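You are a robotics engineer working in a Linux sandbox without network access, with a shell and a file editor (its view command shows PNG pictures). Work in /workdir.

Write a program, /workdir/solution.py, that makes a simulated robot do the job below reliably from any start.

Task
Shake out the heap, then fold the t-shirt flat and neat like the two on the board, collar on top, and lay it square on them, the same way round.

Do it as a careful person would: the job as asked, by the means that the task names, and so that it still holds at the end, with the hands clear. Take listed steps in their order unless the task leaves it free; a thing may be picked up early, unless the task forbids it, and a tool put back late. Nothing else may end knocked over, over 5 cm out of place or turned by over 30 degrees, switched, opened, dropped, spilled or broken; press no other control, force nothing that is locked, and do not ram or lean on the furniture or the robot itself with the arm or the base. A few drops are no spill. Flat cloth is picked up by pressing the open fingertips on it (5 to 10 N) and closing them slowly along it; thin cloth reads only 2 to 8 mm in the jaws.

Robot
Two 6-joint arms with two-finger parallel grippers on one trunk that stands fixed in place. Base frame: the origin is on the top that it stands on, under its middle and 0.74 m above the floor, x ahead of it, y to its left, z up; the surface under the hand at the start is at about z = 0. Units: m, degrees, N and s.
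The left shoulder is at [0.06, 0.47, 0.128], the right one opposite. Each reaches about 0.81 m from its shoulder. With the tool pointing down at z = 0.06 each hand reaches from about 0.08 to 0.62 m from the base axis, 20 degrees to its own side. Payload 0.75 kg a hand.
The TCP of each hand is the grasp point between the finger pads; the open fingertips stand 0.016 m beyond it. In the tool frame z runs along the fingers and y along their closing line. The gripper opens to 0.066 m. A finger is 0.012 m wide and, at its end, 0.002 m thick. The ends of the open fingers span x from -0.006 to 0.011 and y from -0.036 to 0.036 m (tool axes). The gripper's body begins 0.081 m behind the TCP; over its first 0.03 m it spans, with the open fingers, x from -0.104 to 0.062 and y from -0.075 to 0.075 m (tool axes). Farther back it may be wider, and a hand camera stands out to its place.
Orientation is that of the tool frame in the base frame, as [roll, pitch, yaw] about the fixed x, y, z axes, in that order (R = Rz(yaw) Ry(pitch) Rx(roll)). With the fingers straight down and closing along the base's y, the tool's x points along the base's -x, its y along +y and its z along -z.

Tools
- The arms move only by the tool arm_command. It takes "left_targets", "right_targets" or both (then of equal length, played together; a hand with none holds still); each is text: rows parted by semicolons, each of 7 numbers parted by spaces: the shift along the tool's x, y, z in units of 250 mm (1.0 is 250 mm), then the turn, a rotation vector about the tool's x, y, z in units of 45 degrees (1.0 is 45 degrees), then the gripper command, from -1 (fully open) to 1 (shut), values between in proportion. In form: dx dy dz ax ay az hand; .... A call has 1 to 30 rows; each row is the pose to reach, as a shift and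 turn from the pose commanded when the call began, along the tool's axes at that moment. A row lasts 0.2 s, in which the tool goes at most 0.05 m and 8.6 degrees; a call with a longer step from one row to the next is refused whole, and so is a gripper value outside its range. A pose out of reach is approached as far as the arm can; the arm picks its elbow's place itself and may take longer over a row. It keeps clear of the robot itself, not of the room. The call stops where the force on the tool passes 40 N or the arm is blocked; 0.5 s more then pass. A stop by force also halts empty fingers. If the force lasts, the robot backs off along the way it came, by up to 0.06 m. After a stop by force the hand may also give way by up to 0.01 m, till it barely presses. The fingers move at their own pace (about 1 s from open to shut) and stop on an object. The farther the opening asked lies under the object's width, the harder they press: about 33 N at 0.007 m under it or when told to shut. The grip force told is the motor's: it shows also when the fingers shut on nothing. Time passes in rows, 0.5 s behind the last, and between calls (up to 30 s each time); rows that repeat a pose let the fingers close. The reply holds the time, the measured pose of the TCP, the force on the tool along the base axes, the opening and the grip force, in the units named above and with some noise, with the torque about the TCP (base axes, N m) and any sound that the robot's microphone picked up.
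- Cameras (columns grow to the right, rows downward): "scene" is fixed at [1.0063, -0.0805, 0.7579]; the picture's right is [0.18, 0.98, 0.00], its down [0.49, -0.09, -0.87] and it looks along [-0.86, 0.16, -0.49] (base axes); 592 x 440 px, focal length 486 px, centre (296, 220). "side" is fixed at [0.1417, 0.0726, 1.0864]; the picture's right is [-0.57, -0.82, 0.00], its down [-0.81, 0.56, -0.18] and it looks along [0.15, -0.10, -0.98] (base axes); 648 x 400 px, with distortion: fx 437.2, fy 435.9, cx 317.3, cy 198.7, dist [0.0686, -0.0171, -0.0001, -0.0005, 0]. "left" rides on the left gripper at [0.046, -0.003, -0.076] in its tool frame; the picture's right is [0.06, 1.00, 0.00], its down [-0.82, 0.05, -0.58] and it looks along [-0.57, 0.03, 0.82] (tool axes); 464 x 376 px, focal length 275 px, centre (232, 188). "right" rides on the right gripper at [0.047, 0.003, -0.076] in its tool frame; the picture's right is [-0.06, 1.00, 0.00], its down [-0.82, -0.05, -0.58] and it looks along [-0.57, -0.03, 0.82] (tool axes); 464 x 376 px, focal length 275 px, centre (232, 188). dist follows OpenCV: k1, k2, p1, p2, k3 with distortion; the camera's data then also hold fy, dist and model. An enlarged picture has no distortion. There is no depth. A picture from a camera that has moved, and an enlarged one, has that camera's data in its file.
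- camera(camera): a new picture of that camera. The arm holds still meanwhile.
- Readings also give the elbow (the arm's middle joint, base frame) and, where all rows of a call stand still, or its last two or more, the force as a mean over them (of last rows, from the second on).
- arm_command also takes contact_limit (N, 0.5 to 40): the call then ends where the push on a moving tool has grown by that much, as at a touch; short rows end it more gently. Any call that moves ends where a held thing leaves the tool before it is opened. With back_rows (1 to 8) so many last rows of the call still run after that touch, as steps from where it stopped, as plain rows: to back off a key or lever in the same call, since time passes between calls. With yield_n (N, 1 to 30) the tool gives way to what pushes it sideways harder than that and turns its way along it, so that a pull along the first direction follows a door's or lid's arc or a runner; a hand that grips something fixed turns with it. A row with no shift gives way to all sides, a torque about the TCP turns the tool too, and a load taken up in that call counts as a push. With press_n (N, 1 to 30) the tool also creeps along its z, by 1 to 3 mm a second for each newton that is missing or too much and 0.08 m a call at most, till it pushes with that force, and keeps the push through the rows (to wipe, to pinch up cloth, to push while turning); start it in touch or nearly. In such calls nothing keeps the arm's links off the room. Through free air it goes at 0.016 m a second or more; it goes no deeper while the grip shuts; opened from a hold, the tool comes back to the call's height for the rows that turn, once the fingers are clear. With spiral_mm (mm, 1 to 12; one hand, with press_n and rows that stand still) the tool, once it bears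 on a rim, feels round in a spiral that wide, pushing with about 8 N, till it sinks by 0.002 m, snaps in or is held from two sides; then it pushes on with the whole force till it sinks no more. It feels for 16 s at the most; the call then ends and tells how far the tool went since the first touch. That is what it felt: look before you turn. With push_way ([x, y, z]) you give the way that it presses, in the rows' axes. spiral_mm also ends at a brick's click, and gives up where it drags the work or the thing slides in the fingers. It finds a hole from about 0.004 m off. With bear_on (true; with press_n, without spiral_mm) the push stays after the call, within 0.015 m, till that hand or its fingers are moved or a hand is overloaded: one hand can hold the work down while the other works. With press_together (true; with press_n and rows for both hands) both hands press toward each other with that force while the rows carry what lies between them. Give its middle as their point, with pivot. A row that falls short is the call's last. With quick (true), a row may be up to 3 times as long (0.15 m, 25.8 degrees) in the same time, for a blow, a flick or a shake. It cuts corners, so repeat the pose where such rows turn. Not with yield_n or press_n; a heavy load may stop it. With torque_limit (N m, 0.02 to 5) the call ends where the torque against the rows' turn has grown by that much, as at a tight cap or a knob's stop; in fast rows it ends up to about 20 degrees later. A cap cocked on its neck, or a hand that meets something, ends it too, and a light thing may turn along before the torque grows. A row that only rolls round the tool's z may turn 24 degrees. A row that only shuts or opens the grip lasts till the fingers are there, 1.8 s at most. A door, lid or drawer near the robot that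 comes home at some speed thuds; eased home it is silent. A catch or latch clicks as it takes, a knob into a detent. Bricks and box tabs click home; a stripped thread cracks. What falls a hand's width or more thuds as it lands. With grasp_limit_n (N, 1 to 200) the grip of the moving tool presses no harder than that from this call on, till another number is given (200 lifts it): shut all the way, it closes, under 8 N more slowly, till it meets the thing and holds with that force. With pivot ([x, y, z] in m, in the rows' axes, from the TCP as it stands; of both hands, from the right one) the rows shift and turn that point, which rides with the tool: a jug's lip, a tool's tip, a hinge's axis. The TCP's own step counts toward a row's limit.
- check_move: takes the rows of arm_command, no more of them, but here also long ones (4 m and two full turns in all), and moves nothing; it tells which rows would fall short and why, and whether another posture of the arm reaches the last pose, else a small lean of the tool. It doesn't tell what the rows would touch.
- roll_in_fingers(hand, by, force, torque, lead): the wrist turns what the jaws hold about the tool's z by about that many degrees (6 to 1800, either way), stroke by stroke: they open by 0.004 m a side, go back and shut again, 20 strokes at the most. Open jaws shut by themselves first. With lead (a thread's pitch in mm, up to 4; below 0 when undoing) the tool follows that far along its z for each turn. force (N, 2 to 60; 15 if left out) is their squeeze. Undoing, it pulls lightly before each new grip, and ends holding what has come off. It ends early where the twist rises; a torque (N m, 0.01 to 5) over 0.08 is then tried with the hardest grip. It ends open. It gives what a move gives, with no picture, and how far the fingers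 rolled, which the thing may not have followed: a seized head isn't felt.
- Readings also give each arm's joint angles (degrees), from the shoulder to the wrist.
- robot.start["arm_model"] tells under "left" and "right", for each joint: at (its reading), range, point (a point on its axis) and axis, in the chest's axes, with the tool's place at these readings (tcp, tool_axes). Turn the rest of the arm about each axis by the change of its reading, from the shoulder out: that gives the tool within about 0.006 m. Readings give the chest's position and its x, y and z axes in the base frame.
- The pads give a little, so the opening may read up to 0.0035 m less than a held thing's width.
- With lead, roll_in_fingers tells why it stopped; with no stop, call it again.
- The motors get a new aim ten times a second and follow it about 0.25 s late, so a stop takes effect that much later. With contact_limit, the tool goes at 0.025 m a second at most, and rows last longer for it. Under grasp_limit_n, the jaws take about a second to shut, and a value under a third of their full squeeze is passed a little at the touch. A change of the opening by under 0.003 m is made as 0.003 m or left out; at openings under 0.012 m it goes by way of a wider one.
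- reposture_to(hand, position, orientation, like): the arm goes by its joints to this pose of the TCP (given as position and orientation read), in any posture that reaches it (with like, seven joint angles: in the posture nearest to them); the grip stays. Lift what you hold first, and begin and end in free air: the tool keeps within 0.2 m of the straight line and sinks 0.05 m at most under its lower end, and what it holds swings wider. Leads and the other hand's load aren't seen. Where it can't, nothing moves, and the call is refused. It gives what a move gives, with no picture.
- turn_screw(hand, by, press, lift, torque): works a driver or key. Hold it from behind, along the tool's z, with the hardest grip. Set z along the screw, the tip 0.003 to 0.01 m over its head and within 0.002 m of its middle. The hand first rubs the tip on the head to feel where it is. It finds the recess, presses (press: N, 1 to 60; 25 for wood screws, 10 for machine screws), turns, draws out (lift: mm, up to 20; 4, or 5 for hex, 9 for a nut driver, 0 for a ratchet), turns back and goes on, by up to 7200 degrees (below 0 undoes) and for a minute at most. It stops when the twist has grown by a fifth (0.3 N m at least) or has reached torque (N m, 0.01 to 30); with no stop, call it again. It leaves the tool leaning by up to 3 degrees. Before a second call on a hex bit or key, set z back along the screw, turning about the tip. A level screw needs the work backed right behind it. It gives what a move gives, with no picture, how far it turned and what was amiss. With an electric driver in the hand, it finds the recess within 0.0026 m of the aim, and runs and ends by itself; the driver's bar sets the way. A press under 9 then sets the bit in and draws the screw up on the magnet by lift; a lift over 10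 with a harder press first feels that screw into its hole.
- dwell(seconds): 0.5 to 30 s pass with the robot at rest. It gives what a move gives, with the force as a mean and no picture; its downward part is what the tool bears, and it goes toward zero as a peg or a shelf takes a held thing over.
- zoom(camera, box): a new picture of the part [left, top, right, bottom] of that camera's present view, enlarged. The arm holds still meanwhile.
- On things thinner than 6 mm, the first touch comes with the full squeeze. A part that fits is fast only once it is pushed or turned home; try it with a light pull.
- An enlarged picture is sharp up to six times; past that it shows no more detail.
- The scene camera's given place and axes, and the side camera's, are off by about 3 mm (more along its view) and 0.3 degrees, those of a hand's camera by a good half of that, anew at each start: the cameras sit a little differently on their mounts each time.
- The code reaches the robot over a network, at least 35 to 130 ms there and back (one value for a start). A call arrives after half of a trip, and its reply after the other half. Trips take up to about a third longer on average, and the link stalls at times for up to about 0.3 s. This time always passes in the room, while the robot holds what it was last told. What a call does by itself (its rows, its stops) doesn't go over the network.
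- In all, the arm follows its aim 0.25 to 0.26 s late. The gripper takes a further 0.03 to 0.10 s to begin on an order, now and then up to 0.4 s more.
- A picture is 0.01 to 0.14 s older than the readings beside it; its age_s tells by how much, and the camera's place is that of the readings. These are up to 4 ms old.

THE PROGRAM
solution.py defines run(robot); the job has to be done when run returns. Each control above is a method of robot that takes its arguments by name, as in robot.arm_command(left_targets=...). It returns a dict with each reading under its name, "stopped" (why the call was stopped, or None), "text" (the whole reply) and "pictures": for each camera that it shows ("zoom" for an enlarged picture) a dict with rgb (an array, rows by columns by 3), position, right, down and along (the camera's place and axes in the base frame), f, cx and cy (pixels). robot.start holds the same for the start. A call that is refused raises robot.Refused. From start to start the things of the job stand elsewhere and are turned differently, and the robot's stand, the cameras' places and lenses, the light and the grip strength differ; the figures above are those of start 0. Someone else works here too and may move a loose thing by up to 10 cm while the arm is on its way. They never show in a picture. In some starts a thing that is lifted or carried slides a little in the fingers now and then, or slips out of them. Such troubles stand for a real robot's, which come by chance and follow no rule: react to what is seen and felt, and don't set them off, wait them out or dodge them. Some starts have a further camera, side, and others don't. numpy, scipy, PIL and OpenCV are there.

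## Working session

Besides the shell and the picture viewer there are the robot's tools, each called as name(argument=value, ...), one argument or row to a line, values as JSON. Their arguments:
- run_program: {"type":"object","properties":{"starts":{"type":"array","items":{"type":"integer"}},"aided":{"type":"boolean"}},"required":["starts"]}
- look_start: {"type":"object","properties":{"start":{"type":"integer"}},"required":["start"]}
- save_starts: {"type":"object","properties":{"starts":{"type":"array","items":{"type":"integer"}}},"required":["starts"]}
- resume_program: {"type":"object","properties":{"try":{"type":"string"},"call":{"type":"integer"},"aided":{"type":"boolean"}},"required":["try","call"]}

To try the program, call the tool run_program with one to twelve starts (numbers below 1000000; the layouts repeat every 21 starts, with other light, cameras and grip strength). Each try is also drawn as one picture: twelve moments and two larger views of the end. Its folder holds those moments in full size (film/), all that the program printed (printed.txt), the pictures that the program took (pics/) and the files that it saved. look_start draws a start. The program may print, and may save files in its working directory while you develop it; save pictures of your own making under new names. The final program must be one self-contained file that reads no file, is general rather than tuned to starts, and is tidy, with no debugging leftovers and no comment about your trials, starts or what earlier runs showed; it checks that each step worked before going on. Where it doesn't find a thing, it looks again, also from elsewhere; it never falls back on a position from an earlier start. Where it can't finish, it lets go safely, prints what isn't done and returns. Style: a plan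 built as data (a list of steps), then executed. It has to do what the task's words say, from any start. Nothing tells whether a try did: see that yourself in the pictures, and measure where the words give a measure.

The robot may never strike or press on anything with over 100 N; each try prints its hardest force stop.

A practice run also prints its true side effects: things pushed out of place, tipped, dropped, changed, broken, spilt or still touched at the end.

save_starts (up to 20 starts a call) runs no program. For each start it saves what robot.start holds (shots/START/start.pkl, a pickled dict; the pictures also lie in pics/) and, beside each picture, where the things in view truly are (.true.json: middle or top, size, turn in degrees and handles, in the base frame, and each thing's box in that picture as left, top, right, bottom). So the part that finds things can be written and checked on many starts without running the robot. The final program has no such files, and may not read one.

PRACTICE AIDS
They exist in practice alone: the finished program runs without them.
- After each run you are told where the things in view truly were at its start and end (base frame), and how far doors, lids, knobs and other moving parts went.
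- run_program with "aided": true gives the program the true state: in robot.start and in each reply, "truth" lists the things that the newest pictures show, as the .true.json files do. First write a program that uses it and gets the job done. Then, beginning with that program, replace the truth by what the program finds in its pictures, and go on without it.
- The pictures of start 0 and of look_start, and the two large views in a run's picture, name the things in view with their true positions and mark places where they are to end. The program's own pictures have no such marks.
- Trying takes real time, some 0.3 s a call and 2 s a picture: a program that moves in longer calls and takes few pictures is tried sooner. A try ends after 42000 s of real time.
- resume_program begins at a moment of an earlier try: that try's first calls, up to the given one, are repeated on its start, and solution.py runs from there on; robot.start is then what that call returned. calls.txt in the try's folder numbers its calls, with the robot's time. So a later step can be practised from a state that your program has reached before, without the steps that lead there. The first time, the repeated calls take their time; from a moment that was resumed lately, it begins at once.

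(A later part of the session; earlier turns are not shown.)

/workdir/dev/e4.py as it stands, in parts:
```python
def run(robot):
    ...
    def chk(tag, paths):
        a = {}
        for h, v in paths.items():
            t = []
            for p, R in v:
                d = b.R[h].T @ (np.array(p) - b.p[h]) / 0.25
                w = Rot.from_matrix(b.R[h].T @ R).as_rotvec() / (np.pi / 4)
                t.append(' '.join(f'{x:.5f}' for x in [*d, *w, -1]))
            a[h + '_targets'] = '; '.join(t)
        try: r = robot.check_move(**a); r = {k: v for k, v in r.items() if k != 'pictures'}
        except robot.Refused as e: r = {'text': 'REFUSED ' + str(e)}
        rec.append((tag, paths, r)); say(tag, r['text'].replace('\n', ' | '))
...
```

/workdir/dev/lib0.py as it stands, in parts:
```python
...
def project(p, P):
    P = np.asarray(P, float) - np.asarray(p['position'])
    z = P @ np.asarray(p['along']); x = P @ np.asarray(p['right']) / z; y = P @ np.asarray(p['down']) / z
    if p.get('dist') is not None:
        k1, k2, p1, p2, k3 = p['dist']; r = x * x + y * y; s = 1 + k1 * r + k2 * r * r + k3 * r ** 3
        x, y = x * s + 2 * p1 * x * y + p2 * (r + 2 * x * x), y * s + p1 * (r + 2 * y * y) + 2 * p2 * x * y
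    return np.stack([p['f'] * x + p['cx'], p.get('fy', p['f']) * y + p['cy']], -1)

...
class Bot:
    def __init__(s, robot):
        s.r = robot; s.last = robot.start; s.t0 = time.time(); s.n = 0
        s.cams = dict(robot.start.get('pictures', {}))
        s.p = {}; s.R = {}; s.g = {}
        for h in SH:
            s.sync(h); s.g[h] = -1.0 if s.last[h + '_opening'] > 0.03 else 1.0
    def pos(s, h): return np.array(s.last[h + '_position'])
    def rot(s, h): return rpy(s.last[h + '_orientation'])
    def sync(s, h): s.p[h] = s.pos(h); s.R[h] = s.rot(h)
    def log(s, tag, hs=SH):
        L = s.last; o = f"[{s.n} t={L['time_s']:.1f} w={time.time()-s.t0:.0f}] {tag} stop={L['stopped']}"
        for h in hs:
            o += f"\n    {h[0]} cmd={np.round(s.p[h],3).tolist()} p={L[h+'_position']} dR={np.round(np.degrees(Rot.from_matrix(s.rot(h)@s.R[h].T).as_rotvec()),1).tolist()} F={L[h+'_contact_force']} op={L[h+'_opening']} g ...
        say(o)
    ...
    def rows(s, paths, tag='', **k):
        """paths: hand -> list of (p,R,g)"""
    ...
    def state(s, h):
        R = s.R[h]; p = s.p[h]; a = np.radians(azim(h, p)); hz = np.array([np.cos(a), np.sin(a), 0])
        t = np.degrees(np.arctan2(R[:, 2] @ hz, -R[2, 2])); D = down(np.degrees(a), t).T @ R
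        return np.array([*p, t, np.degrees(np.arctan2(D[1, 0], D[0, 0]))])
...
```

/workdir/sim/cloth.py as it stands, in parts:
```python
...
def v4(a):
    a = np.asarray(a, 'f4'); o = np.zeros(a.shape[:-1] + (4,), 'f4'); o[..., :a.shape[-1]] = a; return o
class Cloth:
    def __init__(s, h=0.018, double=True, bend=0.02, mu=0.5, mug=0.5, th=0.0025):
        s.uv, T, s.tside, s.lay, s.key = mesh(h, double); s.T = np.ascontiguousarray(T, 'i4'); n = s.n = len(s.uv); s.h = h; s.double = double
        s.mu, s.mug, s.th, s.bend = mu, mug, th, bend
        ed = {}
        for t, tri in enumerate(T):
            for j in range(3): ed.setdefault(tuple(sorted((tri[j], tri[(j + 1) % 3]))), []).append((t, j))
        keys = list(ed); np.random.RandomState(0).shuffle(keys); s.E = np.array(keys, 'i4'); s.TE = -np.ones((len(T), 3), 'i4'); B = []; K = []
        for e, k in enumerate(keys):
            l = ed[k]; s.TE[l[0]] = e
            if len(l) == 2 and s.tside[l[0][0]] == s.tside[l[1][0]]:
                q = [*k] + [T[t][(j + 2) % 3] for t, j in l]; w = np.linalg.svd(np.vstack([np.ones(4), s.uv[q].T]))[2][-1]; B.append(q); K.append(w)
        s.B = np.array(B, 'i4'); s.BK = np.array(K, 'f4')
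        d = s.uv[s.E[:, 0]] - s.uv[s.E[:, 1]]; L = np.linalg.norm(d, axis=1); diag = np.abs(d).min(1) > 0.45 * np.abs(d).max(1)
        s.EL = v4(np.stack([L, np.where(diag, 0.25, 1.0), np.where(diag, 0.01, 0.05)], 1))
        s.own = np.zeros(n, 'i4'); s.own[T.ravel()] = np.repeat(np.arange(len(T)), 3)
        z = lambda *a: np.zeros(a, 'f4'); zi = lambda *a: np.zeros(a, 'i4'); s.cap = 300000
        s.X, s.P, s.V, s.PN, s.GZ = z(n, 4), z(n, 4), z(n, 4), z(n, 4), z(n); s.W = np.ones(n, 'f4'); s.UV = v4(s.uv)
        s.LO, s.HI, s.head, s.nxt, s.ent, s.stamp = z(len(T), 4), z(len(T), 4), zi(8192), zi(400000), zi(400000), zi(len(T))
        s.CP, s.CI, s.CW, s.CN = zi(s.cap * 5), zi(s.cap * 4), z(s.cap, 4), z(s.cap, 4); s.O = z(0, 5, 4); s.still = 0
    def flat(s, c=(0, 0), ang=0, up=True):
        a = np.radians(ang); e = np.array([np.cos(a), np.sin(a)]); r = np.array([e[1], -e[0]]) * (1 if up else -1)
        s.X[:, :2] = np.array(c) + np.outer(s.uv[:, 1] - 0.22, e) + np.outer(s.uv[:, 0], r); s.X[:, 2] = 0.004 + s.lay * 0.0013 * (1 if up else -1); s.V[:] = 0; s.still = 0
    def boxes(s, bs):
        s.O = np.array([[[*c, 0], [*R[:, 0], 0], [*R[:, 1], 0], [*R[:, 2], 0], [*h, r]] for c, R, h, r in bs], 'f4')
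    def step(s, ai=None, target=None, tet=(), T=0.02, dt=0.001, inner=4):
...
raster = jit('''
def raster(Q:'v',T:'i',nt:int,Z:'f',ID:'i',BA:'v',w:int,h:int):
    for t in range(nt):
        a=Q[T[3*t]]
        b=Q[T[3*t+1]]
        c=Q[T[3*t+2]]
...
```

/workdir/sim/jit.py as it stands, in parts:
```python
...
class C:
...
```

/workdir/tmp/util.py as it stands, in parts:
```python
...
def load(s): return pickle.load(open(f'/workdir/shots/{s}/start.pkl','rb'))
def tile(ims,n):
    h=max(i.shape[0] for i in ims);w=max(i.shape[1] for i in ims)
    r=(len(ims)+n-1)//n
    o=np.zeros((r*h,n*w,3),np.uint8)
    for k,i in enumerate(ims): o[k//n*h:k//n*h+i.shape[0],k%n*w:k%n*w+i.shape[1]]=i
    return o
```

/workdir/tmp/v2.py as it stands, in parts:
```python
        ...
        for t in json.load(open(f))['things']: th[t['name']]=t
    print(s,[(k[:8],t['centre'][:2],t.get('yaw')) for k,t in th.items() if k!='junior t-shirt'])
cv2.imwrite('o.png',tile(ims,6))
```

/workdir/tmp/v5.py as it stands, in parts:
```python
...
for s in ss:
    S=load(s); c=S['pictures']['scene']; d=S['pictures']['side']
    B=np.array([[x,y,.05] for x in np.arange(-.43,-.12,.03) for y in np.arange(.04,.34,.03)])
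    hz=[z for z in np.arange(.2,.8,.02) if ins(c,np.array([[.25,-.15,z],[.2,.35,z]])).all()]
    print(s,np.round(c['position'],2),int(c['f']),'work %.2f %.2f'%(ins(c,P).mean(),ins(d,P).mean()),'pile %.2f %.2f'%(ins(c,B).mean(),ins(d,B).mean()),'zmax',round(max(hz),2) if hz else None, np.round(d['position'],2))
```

```bash
cd /workdir/sim; cat > fake.py <<'E'
import numpy as np, cv2, pickle, json, glob, os, time
from scipy.spatial.transform import Rotation as Rot
from cloth import Cloth, raster, v4
SH = {'left': np.array([0.06, 0.47, 0.128]), 'right': np.array([0.06, -0.47, 0.128])}
I3 = np.eye(3)
def rz(a): a = np.radians(a); return np.array([[np.cos(a), -np.sin(a), 0], [np.sin(a), np.cos(a), 0], [0, 0, 1]])
def ik(h, p, R):
    w = p - 0.2 * R[:, 2] - SH[h]; r = np.hypot(w[0], w[1]); d = np.hypot(r, w[2]); az = np.degrees(np.arctan2(w[1], w[0]))
    if d > 0.604: return 'the arm is stretched'
    if d < 0.08 or r < 0.03: return "the arm can't take that pose from this posture"
    b = np.arctan2(r, w[2]); a1 = b - np.arccos((0.3058 ** 2 + d * d - 0.09) / (2 * 0.3058 * d)); a2 = b + np.arccos((0.09 + d * d - 0.3058 ** 2) / (0.6 * d))
    q2 = np.degrees(a1) - 11.22; q4 = np.degrees(a2) - q2
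    F = rz(az) @ Rot.from_euler('y', a2).as_matrix(); M = F.T @ R
    q5 = np.degrees(np.arctan2(M[1, 2], M[0, 2])); q6 = np.degrees(np.arccos(np.clip(M[2, 2], -1, 1)))
    if abs(q5) > 90 and q6 < 60: q5 = (q5 + 360) % 360 - 180; q6 = -q6
    if abs(q6) < 1: q5 = 0
    N = (rz(q5) @ Rot.from_euler('y', q6, degrees=True).as_matrix()).T @ M; q7 = np.degrees(np.arctan2(N[1, 0], N[0, 0]))
    q = np.array([az, q2, q4, q5, q6, q7])
    for i, (lo, hi) in enumerate(((-175, 175), (-104, 70), (2, 178), (-175, 175), (-105, 126), (-175, 175))):
        if not lo <= q[i] <= hi: return f'joint {i + 1} at its end'
    return q, SH[h] + rz(az) @ np.array([np.sin(a1), 0, np.cos(a1)]) * 0.3058, w + SH[h]
def segd(P, a, b):
    t = np.clip((P - a) @ (b - a) / ((b - a) @ (b - a)), 0, 1); return np.linalg.norm(P - a - t[:, None] * (b - a), axis=1)
def balls(h, p, R, k, op):
    L = [(0, s * op / 2, .01, .008) for s in (-1, 1)] + [(0, s * (op / 4 + .025), -.04, .02) for s in (-1, 1)] + [(0, s * .048, -.1, .028) for s in (-1, 1)] + [(-.075, 0, -.1, .03), (.04, 0, -.095, .023), (0, 0, -.15, .04), (0, 0, -.2, .035)]
    L = np.array(L); P = p + L[:, :3] @ R.T
    return np.vstack([P, np.linspace(k[2], k[1], 7)[1:], np.linspace(k[1], SH[h], 6)[1:4]]), np.r_[L[:, 3], [.03] * 9]
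def selfhit(h, P, r):
    if (segd(P, np.array([0, 0, .08]), np.array([-.16, 0, .58])) - r < .03).any(): return True
    if (segd(P, np.array([0, 0, -.1]), np.array([0, 0, .04])) - r < .055).any(): return True
    if (np.linalg.norm(P - [-.135, -.02, .67], axis=1) - r < .08).any(): return True
    for S in SH.values():
        Q = P[:10] - S * [1, 1, 0]; d = np.hypot(Q[:, 0], Q[:, 1])
        if ((d - r[:10] < .11) & (Q[:, 2] - r[:10] < .03)).any() or ((d - r[:10] < .06) & (Q[:, 2] - r[:10] < .11)).any(): return True
    return False
CUBE = np.array([[x, y, z] for x in (-1, 1) for y in (-1, 1) for z in (-1, 1)], float)
CT = np.array([[0, 1, 3], [0, 3, 2], [4, 6, 7], [4, 7, 5], [0, 4, 5], [0, 5, 1], [2, 3, 7], [2, 7, 6], [0, 2, 6], [0, 6, 4], [1, 5, 7], [1, 7, 3]])
def rod(a, b, r):
    a = np.array(a, float); b = np.array(b, float); z = b - a; L = np.linalg.norm(z); z = z / L; x = np.cross(z, [.01, 1, .02]); x /= np.linalg.norm(x)
    return (a + b) / 2, np.stack([x, np.cross(z, x), z], 1), (r, r, L / 2)
def grid(c, R, h, n):
    g = np.linspace(-1, 1, n + 1); P = np.array([[x * h[0], y * h[1], 0] for x in g for y in g]) @ R.T + c
    T = [t for i in range(n) for j in range(n) for k in [i * (n + 1) + j] for t in ([k, k + n + 1, k + 1], [k + 1, k + n + 1, k + n + 2])]
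    return P, np.array(T)
PRINT = np.zeros((440, 540), np.uint8); cv2.putText(PRINT, 'JUNIOR', (195, 135), 0, 1.4, 255, 6); cv2.putText(PRINT, '7', (238, 215), 0, 3.2, 255, 13)
cv2.ellipse(PRINT, (270, 0), (60, 52), 0, 0, 180, 60, 12)
class Fake:
    class Refused(Exception): pass
    def __init__(s, start, seed=0, state=None, side=True, slip=0.0, film=False, **kw):
        s.rng = r = np.random.RandomState(seed * 7919 + start); S = pickle.load(open(f'/workdir/shots/{start}/start.pkl', 'rb')); s.S = S
        s.par = dict(bend=r.uniform(.012, .03), mu=r.uniform(.45, .8), mug=r.uniform(.4, .7), th=.003); s.par.update(kw)
        s.c = Cloth(0.018, True, **s.par); th = {}
        for f in glob.glob(f'/workdir/shots/{start}/pics/*.true.json'):
            for t in json.load(open(f))['things']: th[t['name']] = t
        t = th['shirt tub']; s.tub = np.array(t['centre']), rz(t['yaw']); s.pyaw = r.uniform(-72, -32); s.pile = np.array([r.uniform(-.33, -.21), r.uniform(.145, .235), 0]); Rp = s.Rp = rz(s.pyaw)
        s.table = (np.array([.06, .06, 0]) * .7 + np.array([-1, 1, 0]) * .0, rz(45), (.378, .76))
        s.solid = [(s.table[0] - [0, 0, .02], s.table[1], (.378, .76, .02), 0, (150, 152, 152)), (np.array([0, 0, -.84]), I3, (3, 3, .1), 0, None),
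                   (rz(45) @ [.75, -.3, -.5], rz(45), (.29, .35, .25), 0, (205, 195, 172)),
                   (s.pile + [0, 0, .005], Rp, (.12, .145, .005), 0, (70, 68, 70)), (s.pile + [0, 0, .03], Rp, (.0975, .112, .01), .01, 'pile'),
                   (np.array([0, 0, .04]), I3, (0, 0, .04), .04, (110, 110, 112)), (*rod([0, 0, .08], [-.16, 0, .58], .002), .016, (60, 62, 80)), (np.array([-.135, -.02, .67]), I3, (.04, .05, .04), 0, (40, 42, 50))]
        for h in SH: s.solid += [(SH[h] * [1, 1, 0] + [0, 0, .01], I3, (.085, .085, .01), 0, (45, 45, 45)), (SH[h] * [1, 1, 0] + [0, 0, .06], I3, (0, 0, .04), .05, (45, 45, 45)), (SH[h] * [1, 1, 0] + [-.14, 0, .04], I3, (.06, .045, .04), 0, (45, 45, 45))]
        for ax, hh in ((0, (.003, .1175, .045)), (1, (.155, .003, .045))):
            for sg in (-1, 1): s.solid.append((s.tub[0] + s.tub[1][:, ax] * sg * (.155, .1175)[ax], s.tub[1], hh, .004, (195, 195, 188)))
        s.solid.append((s.tub[0] - [0, 0, .043], s.tub[1], (.155, .1175, .002), 0, (178, 178, 172)))
        s.fixed = [b[:4] for b in s.solid]; s.c.boxes(s.fixed)
        s.cast = r.uniform(.85, 1.15, 3) * r.uniform(.85, 1.2); s.cams = {k: v for k, v in S['pictures'].items() if k == 'scene' or (k == 'side' and side)}
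        s.camerr = {k: (r.normal(0, .002, 3), Rot.from_rotvec(r.normal(0, np.radians(.2 if k in s.cams else 1.8), 3)).as_matrix()) for k in ('scene', 'side', 'left', 'right')}
        s.t = 0; s.awake = 0; s.calls = 0; s.notes = []; s.A = {}; s.slip = slip; s.film = [] if film else None; s.delay = r.uniform(.04, .13); s.hand_cam = {}
        for h in SH:
            p = np.array(S[h + '_position']); R = Rot.from_euler('xyz', S[h + '_orientation'], degrees=True).as_matrix(); c = S['pictures'][h]
            s.hand_cam[h] = R.T @ (c['position'] - p), R.T @ np.stack([c['right'], c['down'], c['along']], 1)
            s.A[h] = a = dict(cp=p.copy(), cR=R.copy(), p=p.copy(), R=R.copy(), op=.066, want=.066, q=[], off=r.normal(0, .0025, 3), sag=r.normal(0, .002, 3) - [0, 0, .006], att={}, held=False, F=np.zeros(3), layers=0, k=ik(h, p, R)); a['p'] = p + a['sag']
        if state is None:
            X = np.load(r.choice(sorted(glob.glob('/workdir/sim/heaps/*.npy')))); c = th['junior t-shirt']['centre']; X = X @ rz(r.uniform(0, 360)).T; X[:, :2] += np.array(c[:2]) - [0, .01] - (X.max(0) + X.min(0))[:2] / 2; s.c.X[:, :3] = X
        elif callable(state): state(s.c)
        else: s.c.X[:, :3] = state
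        for i in range(40): s.c.step()
        s.c.still = 99; s.cpu = time.process_time()
        s.start = s.reply(None, list(s.cams) + list(SH)); s.start['arm_model'] = S['arm_model']; s.cpu = time.process_time()
    def warn(s, m):
        if not s.notes or s.notes[-1][1] != m: s.notes.append((round(s.t, 1), m))
    def floor(s, P):
        q = (P - s.pile) @ s.Rp
        if abs(q[0]) < .105 and abs(q[1]) < .12: return .05
        if abs(q[0]) < .12 and abs(q[1]) < .145: return .01
        q = (P - s.table[0]) @ s.table[1]
        return 0.0 if abs(q[0]) < .378 else -.2
    def tips(s, a, p=None): return [(a['p'] + a['off'] if p is None else p) + a['R'] @ [.002, sg * (a['op'] / 2 + .001), .016] for sg in (-1, 1)]
    def span(s):
        a, b = s.A['left'], s.A['right']
        if not (a['held'] and b['held']): return 0
        i, j = list(a['att']), list(b['att']); c = s.c
        g = np.linalg.norm(c.uv[i][:, None] - c.uv[j][None], axis=2) + (c.lay[i][:, None] * c.lay[j][None] < 0) * .03
        return (np.linalg.norm(c.X[i, :3][:, None] - c.X[j, :3][None], axis=2) - g * 1.02).max()
    def tick(s):
        c = s.c; ai = []; at = []; near = False; over = max(0, s.span()); bx = []
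        for h, a in s.A.items():
            a['q'].append((a['cp'].copy(), a['cR'])); p, R = a['q'][0]; a['q'] = a['q'][-7:]; p = p + a['sag']; a['F'] = np.zeros(3)
            if over > 0:
                o = s.A['left' if h == 'right' else 'right']; d = o['p'] - a['p']; d /= np.linalg.norm(d); a['F'] += d * over * 1500; p = p + d * over * 1.5
                if over * 1500 > 35: s.warn('overstretch')
            old = a['p']; a['p'] = old + (p - old) * .17; a['R'] = a['R'] @ Rot.from_rotvec(Rot.from_matrix(a['R'].T @ R).as_rotvec() * .17).as_matrix() if np.abs(a['R'] - R).max() > 1e-4 else R
            pen = max(s.floor(t) + .003 - t[2] for t in s.tips(a))
            if pen > 0: a['p'][2] += pen; a['F'][2] += pen / .17 * 900
            a['touch'] = pen > -.001; d = np.clip(a['want'] - a['op'], -.0014, .0014); a['op'] += d; P = a['p'] + a['off']; Q = (c.X[:, :3] - P) @ a['R']; att = a['att']; gap = max(a['op'], .006) / 2
            if d > 0 and a['held']: a['held'] = False; att.clear()
            if a['held'] and s.slip and P[2] > .1 and s.rng.rand() < s.slip * .02: a['held'] = False; att.clear(); s.warn('SLIP ' + h)
            if not a['held']:
                if (d >= 0 and a['p'][2] - old[2] > 1e-4 and not a['touch']) or d > 0: att.clear()
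                for sg, t in zip((-1, 1), s.tips(a)):
                    D = c.X[:, :3] - t; m = np.zeros(c.n, bool)
                    if d <= 0 and (a['p'][2] - old[2] < -1e-4 or d < 0): m = (np.hypot(D[:, 0], D[:, 1]) < .0115) & (D[:, 2] > -.006) & (D[:, 2] < .006)
                    if d < 0: m |= (abs(Q[:, 0]) < .012) & (Q[:, 2] > -.025) & (Q[:, 2] < .019) & (abs(Q[:, 1] - sg * gap) < .003)
                    for i in np.where(m)[0]:
                        if i not in att: att[i] = (sg, Q[i] - [0, sg * gap, 0])
                if d < 0 and a['op'] < .001:
                    for i in np.where((abs(Q[:, 0]) < .012) & (Q[:, 2] > -.025) & (Q[:, 2] < .019) & (abs(Q[:, 1]) < .007))[0]: att.setdefault(i, (0, Q[i]))
                    a['held'] = bool(att); a['layers'] = len(att)
            if att:
                ii = list(att); L = np.array([v[1] + [0, v[0] * gap, 0] for v in att.values()]); sg = np.array([v[0] for v in att.values()])
                L[:, 1] = np.where(sg != 0, sg * np.maximum(L[:, 1] * sg, .002 + np.maximum(0, L[:, 1] * sg - gap + .012) * .2), L[:, 1])
                W = P + L @ a['R'].T; f = s.floor(P) + .0015; W[:, 2] = np.where(W[:, 2] < f + .004, f + .004 * np.exp(np.minimum(0, W[:, 2] - f - .004) / .006), W[:, 2]); ai += ii; at.append(W)
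            if (abs(Q - [-.02, 0, -.14]) < [.1, .09, .08]).all(1).any(): near = True
            bx.append((P + a['R'] @ [-.02, 0, -.115], a['R'], (.06, .055, .015), .018))
        if near: c.boxes(s.fixed + bx); c.still = 0
        elif len(c.O) > len(s.fixed): c.boxes(s.fixed)
        if ai or c.still <= 12: s.awake += .02
        if ai: ai, u = np.unique(ai, return_index=True); c.step(ai, np.vstack(at)[u])
        else: c.step()
        s.t += .02
    def idle(s, T):
        for i in range(int(round(T / .02))): s.tick()
    def enter(s):
        s.calls += 1; s.idle(min(30, time.process_time() - s.cpu) * 0 + s.delay)
    def clear(s, poses):
        B = {}
        for h, (p, R) in poses.items():
            k = ik(h, p, R)
            if isinstance(k, str): return h, k
            B[h] = balls(h, p, R, k, s.A[h]['op'])
            if selfhit(h, *B[h]): return h, "the arm would meet the robot's body"
        (P, r), (Q, u) = B['left'], B['right']
        if (np.linalg.norm(P[:, None] - Q[None], axis=2) - r[:, None] - u[None] < .005).any(): return 'left', 'the arm would meet the other arm'
    def room(s):
        for h, a in s.A.items():
            k = ik(h, a['p'], a['R'])
            if isinstance(k, str): continue
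            a['k'] = k; P, r = balls(h, a['p'] + a['off'], a['R'], k, a['op']); q = (P - s.tub[0]) @ s.tub[1]
            d = np.abs(np.maximum(abs(q[:, 0]) - .155, abs(q[:, 1]) - .1175))
            if ((d < r) & (P[:, 2] - r < .09)).any(): s.warn('HIT tub ' + h)
            if any(x[2] - y < s.floor(x) - .002 for x, y in zip(P[2:], r[2:])): s.warn('HIT body on surface ' + h)
    def parse(s, kw):
        out = {}
        for h, a in s.A.items():
            if kw.get(h + '_targets'):
                v = np.array([[float(x) for x in r.split()] for r in kw[h + '_targets'].split(';')])
                if len(v) > 30 or abs(v[:, 6]).max() > 1: raise s.Refused('rows')
                out[h] = [(a['cp'] + a['cR'] @ r[:3] * .25, a['cR'] @ Rot.from_rotvec(r[3:6] * np.pi / 4).as_matrix(), r[6]) for r in v]
        if len({len(v) for v in out.values()}) != 1: raise s.Refused('lengths')
        return out
    def check_move(s, **kw):
        s.enter(); rows = s.parse(kw); n = len(next(iter(rows.values())))
        for i in range(n):
            bad = s.clear({h: rows[h][i][:2] if h in rows else (a['cp'], a['cR']) for h, a in s.A.items()})
            if bad: return {'stopped': None, 'text': f'{bad[0]} hand would fall short: row {i + 1} (row {i + 1}: {bad[1]};)'}
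        return {'stopped': None, 'text': 'every row is in reach'}
    def arm_command(s, quick=False, press_n=None, push_way=None, contact_limit=None, grasp_limit_n=None, **kw):
        s.enter(); rows = s.parse(kw); n = len(next(iter(rows.values()))); k = 3 if quick else 1; stop = None
        if quick and press_n: raise s.Refused('quick with press')
        for h, v in rows.items():
            for a, b in zip([(s.A[h]['cp'], s.A[h]['cR'])] + v, v):
                if np.linalg.norm(a[0] - b[0]) > .0501 * k or np.degrees(Rot.from_matrix(a[1].T @ b[1]).magnitude()) > 8.61 * k: raise s.Refused('step too long')
        creep = {h: np.zeros(3) for h in rows}; way = {h: s.A[h]['cR'] @ (push_way if push_way is not None else [0, 0, 1]) for h in rows}; F0 = {h: s.A[h]['F'].copy() for h in rows}; held = {h: s.A[h]['held'] for h in rows}
        for i in range(n):
            bad = s.clear({h: rows[h][i][:2] if h in rows else (a['cp'], a['cR']) for h, a in s.A.items()})
            if bad: s.warn(f'SHORT {bad}'); break
            p0 = {h: (s.A[h]['cp'] - creep[h], s.A[h]['cR']) for h in rows}; L = max(np.linalg.norm(rows[h][i][0] - p0[h][0]) for h in rows); m = 10
            if contact_limit: m = max(10, int(L / .025 / .02))
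            for h in rows:
                a = s.A[h]; k1 = ik(h, *rows[h][i][:2]); k0 = ik(h, *p0[h]); a['want'] = .033 * (1 - rows[h][i][2]); held[h] &= a['want'] < .001
                if not isinstance(k0, str):
                    dq = np.abs(k1[0] - k0[0]).max()
                    if dq > 45: s.warn(f'JOINT JUMP {h} {np.round(k0[0])} {np.round(k1[0])}')
                if L < 1e-5 and all(np.abs(rows[g][i][1] - p0[g][1]).max() < 1e-4 for g in rows): m = max(m, int(abs(a['want'] - a['op']) / .0014) + 4 * (abs(a['want'] - a['op']) > .002))
            rv = {h: Rot.from_matrix(p0[h][1].T @ rows[h][i][1]).as_rotvec() for h in rows}
            for j in range(1, m + 1):
                for h in rows:
                    a = s.A[h]
                    if press_n: creep[h] += way[h] * .02 * (np.clip((press_n + a['F'] @ way[h]) * .002, -.02, .02) if a['touch'] else .016) * (np.linalg.norm(creep[h]) < .08)
                    a['cp'] = p0[h][0] + (rows[h][i][0] - p0[h][0]) * j / m + creep[h]; a['cR'] = p0[h][1] @ Rot.from_rotvec(rv[h] * j / m).as_matrix() if rv[h].any() else p0[h][1]
                s.tick()
                for h in rows:
                    a = s.A[h]
                    if np.linalg.norm(a['F']) > 40: stop = 'force'; s.warn('FORCE STOP ' + h)
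                    if contact_limit and np.linalg.norm(a['F'] - F0[h]) > contact_limit: stop = 'contact'
                    if held[h] and not a['held']: stop = 'the held thing left the tool'
                if stop: break
            s.room()
            if s.film is not None and s.c.still < 12 and int(s.t / .8) > int((s.t - m * .02) / .8): s.shot()
            if stop: break
        if stop or press_n:
            for h in rows: s.A[h]['cp'] = s.A[h]['p'] - (s.A[h]['sag'] if not s.A[h]['touch'] else 0)
        s.idle(.5); return s.reply(stop)
    def dwell(s, seconds): s.enter(); s.idle(seconds); return s.reply(None)
    def camera(s, camera):
        if camera not in s.cams and camera not in SH: raise s.Refused('no such camera')
        s.enter(); s.idle(.06); return s.reply(None, [camera])
    def zoom(s, camera, box):
        s.enter(); s.idle(.06); r = s.reply(None); r['pictures'] = {'zoom': s.picture(camera, box)}; s.cpu = time.process_time(); return r
    def reply(s, stop, cams=()):
        r = dict(stopped=stop, text='', time_s=round(s.t, 2), pictures={k: s.picture(k) for k in cams})
        for h, a in s.A.items():
            r[h + '_position'] = np.round(a['p'], 4).tolist(); r[h + '_orientation'] = np.round(Rot.from_matrix(a['R']).as_euler('xyz', degrees=True), 1).tolist(); r[h + '_contact_force'] = np.round(a['F'] + s.rng.normal(0, 2, 3), 1).tolist()
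            r[h + '_opening'] = round(max(a['op'], (.001 + .0004 * a['layers']) * a['held']), 4); r[h + '_grip_force'] = 10. * (a['op'] < .001); r[h + '_elbow'] = a['k'][1].tolist(); r[h + '_joint angles'] = np.round(a['k'][0]).tolist()
        s.cpu = time.process_time(); return r
    def shot(s):
        p = np.array([.95, -.05, .8]); al = np.array([.1, .08, .2]) - p; al /= np.linalg.norm(al); ri = np.cross(al, [0, 0, 1]); ri /= np.linalg.norm(ri)
        a = s.render(p, np.stack([ri, np.cross(al, ri), al], 1), 260, 120, 110, 240, 220); cv2.putText(a, '%.1f' % s.t, (2, 12), 0, .4, (255, 255, 0), 1); s.film.append((s.t, a))
    def picture(s, k, box=None):
        if k in SH:
            a = s.A[k]; p = a['p'] + a['R'] @ s.hand_cam[k][0]; M = a['R'] @ s.hand_cam[k][1]; c = s.S['pictures'][k]; off = a['off']
        else: c = s.cams[k]; p = np.array(c['position']); M = np.stack([c['right'], c['down'], c['along']], 1); off = 0
        H, W = c['rgb'].shape[:2]; f, cx, cy = c['f'], c['cx'], c['cy']
        if box is not None:
            if box[0] < 0 or box[1] < 0 or box[2] > W or box[3] > H: raise s.Refused('box')
            z = min(W / (box[2] - box[0]), H / (box[3] - box[1])); f *= z; cx = W / 2 + (cx - (box[0] + box[2]) / 2) * z; cy = H / 2 + (cy - (box[1] + box[3]) / 2) * z
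        e = s.camerr[k]; im = s.render(p + e[0] + off, e[1] @ M, f, cx, cy, W, H)
        im = np.clip(cv2.GaussianBlur(im, (0, 0), .6) * s.cast + s.rng.normal(0, 2, im.shape), 0, 255).astype('u1')
        return dict(rgb=im, position=p, right=M[:, 0], down=M[:, 1], along=M[:, 2], f=f, cx=cx, cy=cy, age_s=.05)
    def render(s, p, M, f, cx, cy, W, H, arms=True):
        c = s.c; V = [c.X[:, :3]]; T = [c.T]; C = [np.tile([135., 52, 66], (len(c.T), 1))]; n = c.n
        def add(P, t, col):
            nonlocal n
            V.append(P); T.append(t + n); C.append(np.tile(np.array(col, float), (len(t), 1))); n += len(P)
        box = lambda b, col: add(b[0] + (CUBE * b[2]) @ b[1].T, CT, col)
        add(*grid(s.table[0], s.table[1], s.table[2], 14), s.solid[0][4])
        for b in s.solid[2:]:
            if b[4] == 'pile':
                add(*grid(s.pile + [0, 0, .0102], s.Rp, (.114, .139), 1), (70, 68, 70)); box((b[0], b[1], np.array(b[2]) + [.005, .004, .0095]), (135, 52, 66)); k0 = sum(map(len, T)); add(*grid(s.pile + [0, 0, .05], s.Rp, (.1025, .116), 6), (135, 52, 66)); k1 = sum(map(len, T))
            else: box((b[0], b[1], np.array(b[2]) + b[3] * .9), (165, 140, 95) if b[4] == (70, 68, 70) else b[4])
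        for h, a in s.A.items() if arms else ():
            P = a['p'] + a['off']; R = a['R']
            for b in (rod(SH[h], a['k'][1], .022), rod(a['k'][1], a['k'][2], .025), rod(a['k'][2], P - R[:, 2] * .11, .03), (P + R @ [0, 0, -.1], R, (.025, .07, .018)), (P + R @ [-.07, 0, -.1], R, (.03, .022, .018)), (P + R @ [.05, 0, -.1], R, (.012, .02, .018))): box(b, (42, 42, 42))
            for sg in (-1, 1): box(rod(P + R @ [0, sg * (a['op'] / 2 + .004), .014], P + R @ [0, sg * (a['op'] / 2 + .025), -.08], .007), (50, 50, 48))
        V = np.vstack(V); T = np.ascontiguousarray(np.vstack(T), 'i4'); C = np.vstack(C); Q = (V - p) @ M; z = np.where(Q[:, 2] > .01, 1 / np.maximum(Q[:, 2], .01), -1)
        Z = np.zeros(W * H, 'f4'); ID = -np.ones(W * H, 'i4'); BA = np.zeros((W * H, 4), 'f4'); raster(v4(np.stack([Q[:, 0] * z * f + cx, Q[:, 1] * z * f + cy, z], 1)), T, len(T), Z, ID, BA, W, H)
        N = np.cross(V[T[:, 1]] - V[T[:, 0]], V[T[:, 2]] - V[T[:, 0]]); N /= np.linalg.norm(N, axis=1)[:, None] + 1e-12; face = ((p - V[T[:, 0]]) * N).sum(1) > 0
        sh = .62 + .38 * abs(N @ [.3, .2, .93]); im = np.vstack([C * sh[:, None], [38, 38, 40]]).astype('f4')[ID]
        i = np.where((ID >= 0) & (ID < len(c.T)))[0]; t = ID[i]; uv = (c.uv[c.T[t]] * BA[i, :3, None]).sum(1); i2 = np.where((ID >= k0) & (ID < k1))[0]; t2 = ID[i2]
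        uv2 = ((V[T[t2]] * BA[i2, :3, None]).sum(1) - s.pile) @ s.Rp[:, :2] + [0, .324]
        for i, t, uv, ok in ((i, t, uv, (c.tside[t] == 0) & face[t]), (i2, t2, uv2, True)):
            v = PRINT[np.clip((.44 - uv[:, 1]) * 1000, 0, 439).astype(int), np.clip(uv[:, 0] * 1000 + 270, 0, 539).astype(int)] * ok
            im[i] = np.where(v[:, None] > 128, 215 * sh[t][:, None], im[i] * np.where(v > 30, .85, 1)[:, None])
        D = np.where(Z > 0, 1 / np.maximum(Z, 1e-3), 5).reshape(H, W).astype('f4'); ao = np.clip((D - cv2.GaussianBlur(D, (0, 0), max(1, .006 * f))) * 45, 0, .25)
        return (im.reshape(H, W, 3) * (1 - ao[..., None])).astype('u1')
    def top(s, c=(.1, .08), w=.9, n=300, arms=False):
        return s.render(np.array([c[0], c[1], 4.]), np.array([[0, -1, 0], [-1, 0, 0], [0, 0, -1.]]), 4 * n / w, n / 2, n / 2, n, n, arms)
    def score(s):
        c = s.c; q = (c.X[:, :3] - s.pile) @ s.Rp; lo, hi = q.min(0), q.max(0); body = np.percentile(q[:, :2], [4, 96], axis=0); nk = q[c.key[4]]
        col = np.where((c.uv[:, 1] > .36) & (abs(c.uv[:, 0]) < .08))[0]; hem = np.where((c.uv[:, 1] < .08) & (abs(c.uv[:, 0]) < .08))[0]; ch = (abs(c.uv[:, 0]) < .06) & (abs(c.uv[:, 1] - .32) < .05)
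        edges = np.array([lo[0] + .1075, hi[0] - .1075, lo[1] + .122, hi[1] - .122]); up = q[col, 2].mean() > q[hem, 2].mean() and q[ch & (c.lay > 0), 2].mean() > q[ch & (c.lay < 0), 2].mean()
        m = np.zeros((300, 300), 'u1')
        for t in (q[c.T][..., :2] * 500 + 150).astype('i4'): cv2.fillConvexPoly(m, t, 1)
        fill = m.sum() / 250000 / np.prod((hi - lo)[:2] + .002); size = (hi - lo)[:2]
        ok = abs(edges).max() < .025 and abs(size - [.215, .244]).max() < .025 and up and abs(nk[0] - (lo[0] + hi[0]) / 2) < .025 and nk[1] > .06 and fill > .84 and hi[2] < .1
        return dict(ok=bool(ok), edges=np.round(edges * 1000).astype(int).tolist(), size=np.round(size, 3).tolist(), neck=np.round(nk[:2], 3).tolist(), up=bool(up), fill=round(fill, 2), top=round(float(hi[2]), 3))
E
cat > mkheap.py <<'E'
import os,sys
from cloth import *
os.makedirs('heaps',exist_ok=True)
for k in range(int(sys.argv[1]),int(sys.argv[2])):
    r=np.random.RandomState(k); c=Cloth(.018,True,bend=.025,mu=.7,mug=.7,th=.003); G=[((0,0,-.1),np.eye(3),(2,2,.1),0)]; c.boxes(G); c.flat(up=k%2)
    def move(i,f,dur):
        ai=np.where(np.linalg.norm(c.X[:,:3]-c.X[i,:3],axis=1)<.016)[0]; p0=c.X[ai,:3]-c.X[i,:3]; n=int(dur/.02); a=c.X[i,:3].copy()
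        for j in range(n): c.step(ai,p0+f(a,(j+1)/n))
    i=r.randint(c.n); move(i,lambda a,u:a+(np.array([0,0,.55])-a)*(.5-.5*np.cos(np.pi*u)),1.6); ph=r.uniform(0,6)
    wall=[]
    for a in np.arange(6)*np.pi/3:
        n=np.array([np.cos(a),np.sin(a),0]); z=n*.3+[0,0,.954]; x=np.cross([-n[1],n[0],0],z); wall.append((n*.13,np.stack([x,[-n[1],n[0],0],z],1),(.05,.2,.3),0))
    move(i,lambda a,u:a,.4); c.boxes(G+wall)
    move(i,lambda a,u:np.array([.05*np.sin(u*9+ph)*np.sin(u*3),.05*np.cos(u*7+ph)*np.sin(u*3),.55-.45*u]),2.)
    for j in range(30): c.step()
    c.boxes(G); c.still=0
    for j in range(60): c.step()
    print(k,np.round(np.ptp(c.X[:,:3],axis=0),3)); np.save(f'heaps/{k}.npy',c.X[:,:3])
E
export OPENBLAS_NUM_THREADS=1; time (python3 mkheap.py 0 8 & python3 mkheap.py 8 16; wait)
cat > t2.py <<'E'
from fake import *
import sys; sys.path.insert(0,'../tmp'); from util import tile
ims=[]
for st in (0,3):
    t=time.time(); f=Fake(st); print(time.time()-t); ims+=[f.start['pictures'][k]['rgb'] for k in('scene','side')]+[f.top(n=400)]
    for h in SH: print(ik(h,f.A[h]['cp'],f.A[h]['cR'])[0].round(1), f.S[h+'_joint angles'])
cv2.imwrite('../tmp/o.png',tile(ims,3)[...,::-1])
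E
python3 t2.py
```

```text
0 [0.334 0.291 0.054]
1 [0.256 0.251 0.046]
2 [0.232 0.275 0.044]
3 [0.216 0.213 0.052]
4 [0.25  0.238 0.056]
5 [0.286 0.231 0.043]
6 [0.233 0.303 0.041]
7 [0.25  0.255 0.062]
8 [0.239 0.243 0.048]
9 [0.253 0.279 0.048]
10 [0.26  0.214 0.072]
11 [0.242 0.202 0.058]
12 [0.291 0.238 0.044]
13 [0.187 0.215 0.061]
14 [0.223 0.241 0.044]
15 [0.303 0.25  0.044]
1.1333885192871094
[-0.1 -3.7 99.3  0.1 85.6  0.1] [0.1, -3.7, 0.0, 99.3, -0.1, 85.6, -0.2]
[ 3.060e+01 -1.060e+01  7.960e+01  1.000e-01  1.121e+02  3.070e+01] [30.6, -10.7, 0.0, 79.7, 0.1, 112.0, 30.6]
0.8516526222229004
[ -0.4 -19.   91.    0.2 109.   -0.3] [0.4, -19.0, 0.0, 91.1, -0.2, 109.0, 0.3]
[ 16.4 -19.6  89.4  -0.2 111.1  16.5] [16.4, -19.7, 0.0, 89.5, -0.1, 111.1, 16.3]
real	0m45.587s
user	1m23.655s
sys	0m0.092s
```

View /workdir/tmp/o.png

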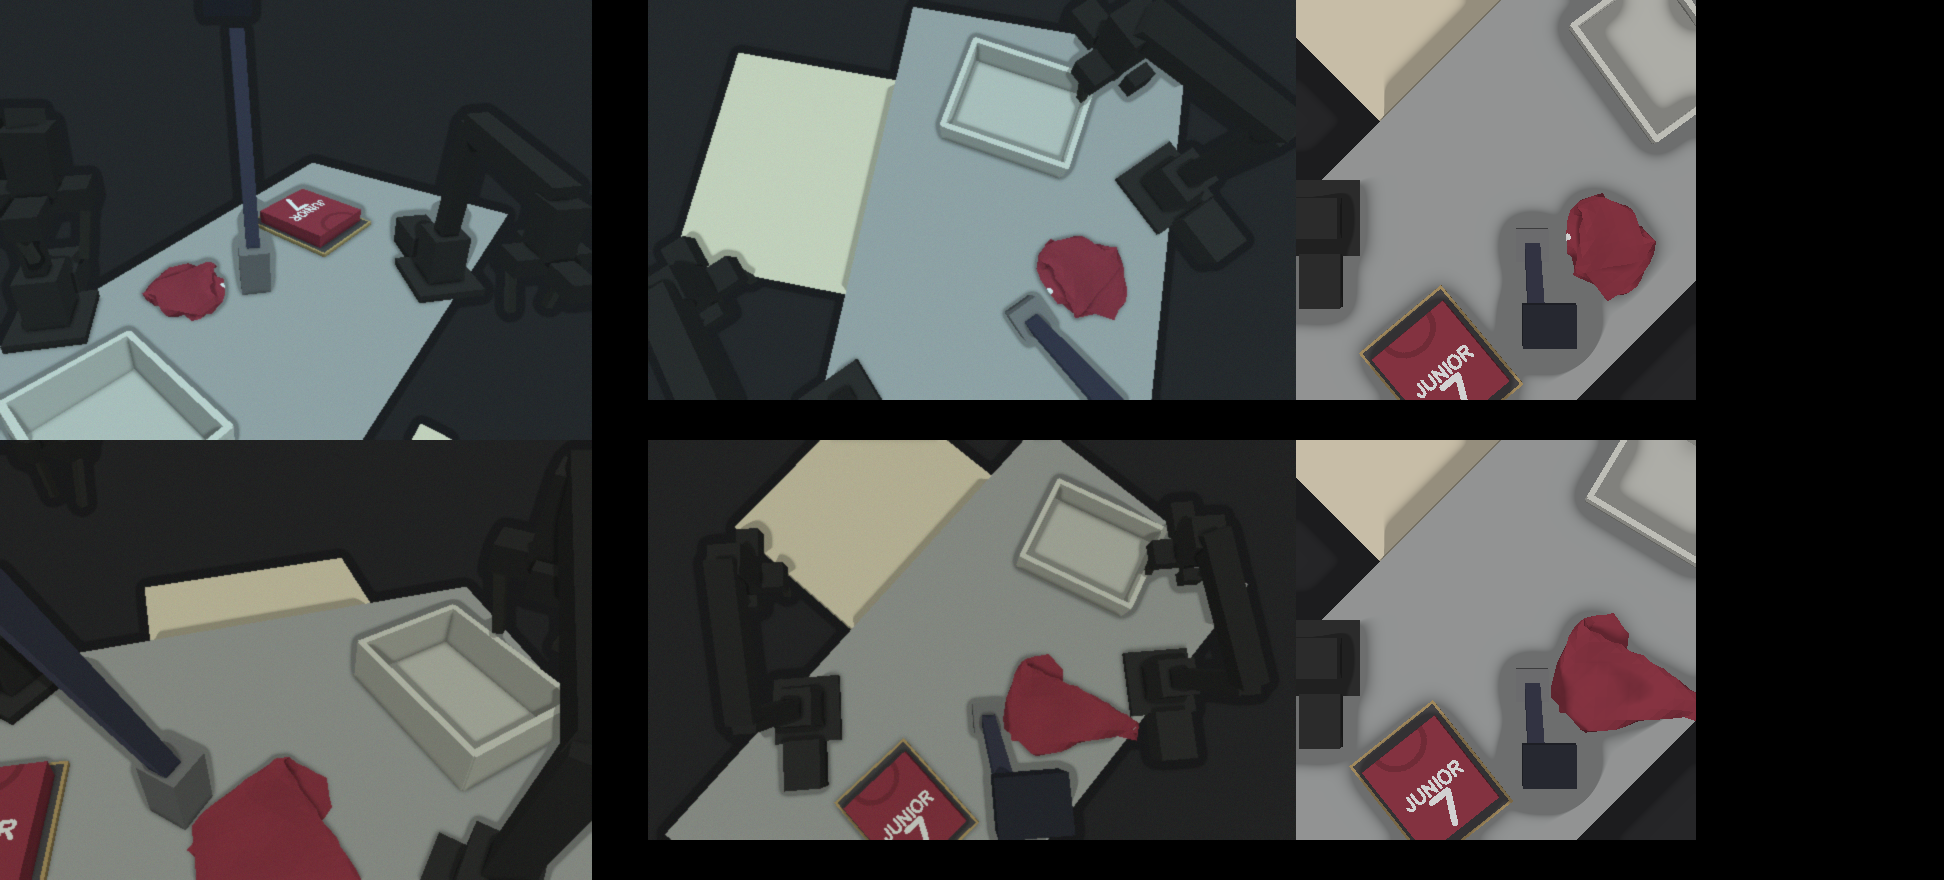

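```bash
cd /workdir/sim; python3 - <<'E'
s=open('cloth.py').read()
s=s.replace("th=0.0025):","th=0.0025, shear=0.25, comp=0.05):").replace("np.where(diag, 0.25, 1.0), np.where(diag, 0.01, 0.05)","np.where(diag, shear, 1.0), np.where(diag, comp * shear, comp)")
open('cloth.py','w').write(s)
E
cat > t3.py <<'E'
from fake import *
import sys; sys.path.insert(0,'../tmp'); from util import tile,project
from multiprocessing import Pool
def cam(r,n):
    return json.load(open(f'/workdir/runs/006_start{r}/pics/{n}.json')),cv2.imread(f'/workdir/runs/006_start{r}/pics/{n}.png')[...,::-1]
V=[(20,'022_scene',[.24,0,.42]),(20,'036_scene',[.3,.08,.33]),(20,'042_side',[.28,.1,0])]
def crop(p,im,P):
    u,v=project(p,P); im=cv2.copyMakeBorder(im,200,200,200,200,0); u=int(u)+200; v=int(v)+200; return im[v-150:v+150,u-130:u+130]
def job(k):
    f=Fake(20,state=lambda c:c.flat((.3,.1),0),**k); c=f.c; c.boxes(f.fixed[:1]); out=[]
    def move(ids,tos,dur):
        ai=[np.where(np.linalg.norm(c.uv-c.uv[i],axis=1)<.026)[0] for i in ids]; p0=[c.X[a,:3]-c.X[i,:3] for a,i in zip(ai,ids)]; a0=c.X[ids,:3].copy(); n=int(dur/.02)
        for j in range(n):
            u=.5-.5*np.cos(np.pi*(j+1)/n); c.step(np.concatenate(ai),np.vstack([q*(1-.6*u*(q.ptp()>.03 if 0 else np.ptp(q)>.03))+a+(np.array(t)-a)*u for q,a,t in zip(p0,a0,tos)]))
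    def shot(i):
        p,im=cam(*V[i][:2]); p.pop('dist',0); H,W=im.shape[:2]; out.append(crop(p,f.render(np.array(p['position']),np.stack([p['right'],p['down'],p['along']],1),p['f'],p['cx'],p['cy'],W,H,False),V[i][2]))
    K=c.key
    move([K[0]],[[.24,.02,.7]],2); move([K[0]],[[.24,.02,.56]],.3); move([K[0]],[[.24,.02,.7]],.3); move([K[0]],[[.24,.02,.7]],1.5); shot(0); print(k,np.linalg.norm(c.X[K,:3]-c.X[K[0],:3],axis=1).round(3))
    for x,z,d in ((.3,.52,1.5),(.3,.39,.3),(.3,.52,.3),(.3,.52,1)): move(K[:2],[[x,.225,z],[x,-.065,z]],d)
    shot(1)
    for x,z,d in ((.45,.46,1),(.1,.05,2.5)): move(K[:2],[[x,.225,z],[x,-.065,z]],d)
    for j in range(40): c.step()
    shot(2)
    c.flat((.3,.1)); i=np.argmin(np.linalg.norm(c.uv-[.05,.2],axis=1)); move([i],[[.25,.1,.45]],1.5); move([i],[[.25,.1,.08]],1.5)
    for j in range(50): c.step()
    out.append(f.top((.25,.1),.6,260)); print(np.ptp(c.X[:,:3],axis=0)); return np.vstack(out)
Ks=[dict(bend=b,shear=s,comp=c,mu=.7,mug=.6) for b,s,c in ((.015,.25,.05),(.015,.25,1),(.015,1,1),(.05,.25,1),(.05,1,1),(.12,.5,1))]
with Pool(2) as P: R=P.map(job,Ks)
real=np.vstack([crop(*cam(r,n),Q) for r,n,Q in V]+[np.zeros((260,260,3),'u1')])
cv2.imwrite('../tmp/o.png',np.hstack([real]+R)[...,::-1])
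E
export OPENBLAS_NUM_THREADS=1; time python3 t3.py; grep -A2 -E "spread|lay " ../runs/006_start20/log.txt | cut -c1-200; grep HANG ../runs/006_start20/log.txt
```

```text
{'bend': 0.015, 'shear': 0.25, 'comp': 0.05, 'mu': 0.7, 'mug': 0.6} [0.    0.296 0.385 0.576 0.455]
{'bend': 0.015, 'shear': 1, 'comp': 1, 'mu': 0.7, 'mug': 0.6} [0.    0.311 0.7   0.593 0.57 ]
{'bend': 0.12, 'shear': 0.5, 'comp': 1, 'mu': 0.7, 'mug': 0.6} [0.    0.307 0.351 0.55  0.442]
{'bend': 0.015, 'shear': 0.25, 'comp': 1, 'mu': 0.7, 'mug': 0.6} [0.    0.319 0.666 0.601 0.542]
{'bend': 0.05, 'shear': 0.25, 'comp': 1, 'mu': 0.7, 'mug': 0.6} [0.    0.301 0.634 0.593 0.522]
{'bend': 0.05, 'shear': 1, 'comp': 1, 'mu': 0.7, 'mug': 0.6} [0.    0.311 0.59  0.576 0.506]
[26 t=44.7 w=1596] spread stop=None
    l cmd=[0.3, 0.23, 0.52] p=[0.2973, 0.2258, 0.5145] dR=[0.8, -0.6, -0.2] F=[2.0, -1.3, 4.4] op=0.0022 gf=25.9 q=[47.0, -31.9, 0.0, 90.5, -2.7, 47.5, 1.3]
    r cmd=[0.3, -0.07, 0.52] p=[0.2933, -0.065, 0.5166] dR=[-0.9, -0.5, 0.4] F=[2.1, 4.2, 4.4] op=0.0015 gf=25.8 q=[60.7, -9.2, 0.0, 71.4, -2.0, 44.5, 0.9]
--
[32 t=51.4 w=1836] lay stop=None
    l cmd=[0.1, 0.23, 0.05] p=[0.108, 0.2302, 0.047] dR=[0.3, -1.3, 0.5] F=[0.4, -0.8, 3.0] op=0.0022 gf=25.9 q=[78.9, -27.4, 0.0, 163.8, -3.1, 5.8, 1.3]
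    r cmd=[0.1, -0.07, 0.05] p=[0.1023, -0.0725, 0.0505] dR=[-0.1, -0.8, -0.5] F=[0.8, 0.5, 3.2] op=0.0007 gf=25.7 q=[84.5, 2.1, 0.0, 134.4, -10.9, 5.6, 10.9]
HANG dist [0.271 0.43  0.394 0.021 0.198] z [0.423 0.275 0.304 0.69  0.5  ]
HANG dist [0.309 0.03  0.34  0.496 0.456] z [0.408 0.677 0.356 0.204 0.245]multiprocessing.pool.RemoteTraceback: 
"""
Traceback (most recent call last):
  File "/workdir/sim/t3.py", line 20, in job
    shot(1)
    ~~~~^^^
  File "/workdir/sim/t3.py", line 16, in shot
    p,im=cam(*V[i][:2]); p.pop('dist',0); H,W=im.shape[:2]; out.append(crop(p,f.render(np.array(p['position']),np.stack([p['right'],p['down'],p['along']],1),p['f'],p['cx'],p['cy'],W,H,False),V[i][2]))
         ~~~^^^^^^^^^^^
  File "/workdir/sim/t3.py", line 5, in cam
    return json.load(open(f'/workdir/runs/006_start{r}/pics/{n}.json')),cv2.imread(f'/workdir/runs/006_start{r}/pics/{n}.png')[...,::-1]
                     ~~~~^^^^^^^^^^^^^^^^^^^^^^^^^^^^^^^^^^^^^^^^^^^^^
FileNotFoundError: [Errno 2] No such file or directory: '/workdir/runs/006_start20/pics/036_scene.json'
"""

The above exception was the direct cause of the following exception:

Traceback (most recent call last):
  File "/workdir/sim/t3.py", line 28, in <module>
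    with Pool(2) as P: R=P.map(job,Ks)
                         ~~~~~^^^^^^^^
FileNotFoundError: [Errno 2] No such file or directory: '/workdir/runs/006_start20/pics/036_scene.json'

real	0m15.780s
user	0m30.032s
sys	0m0.190s
```

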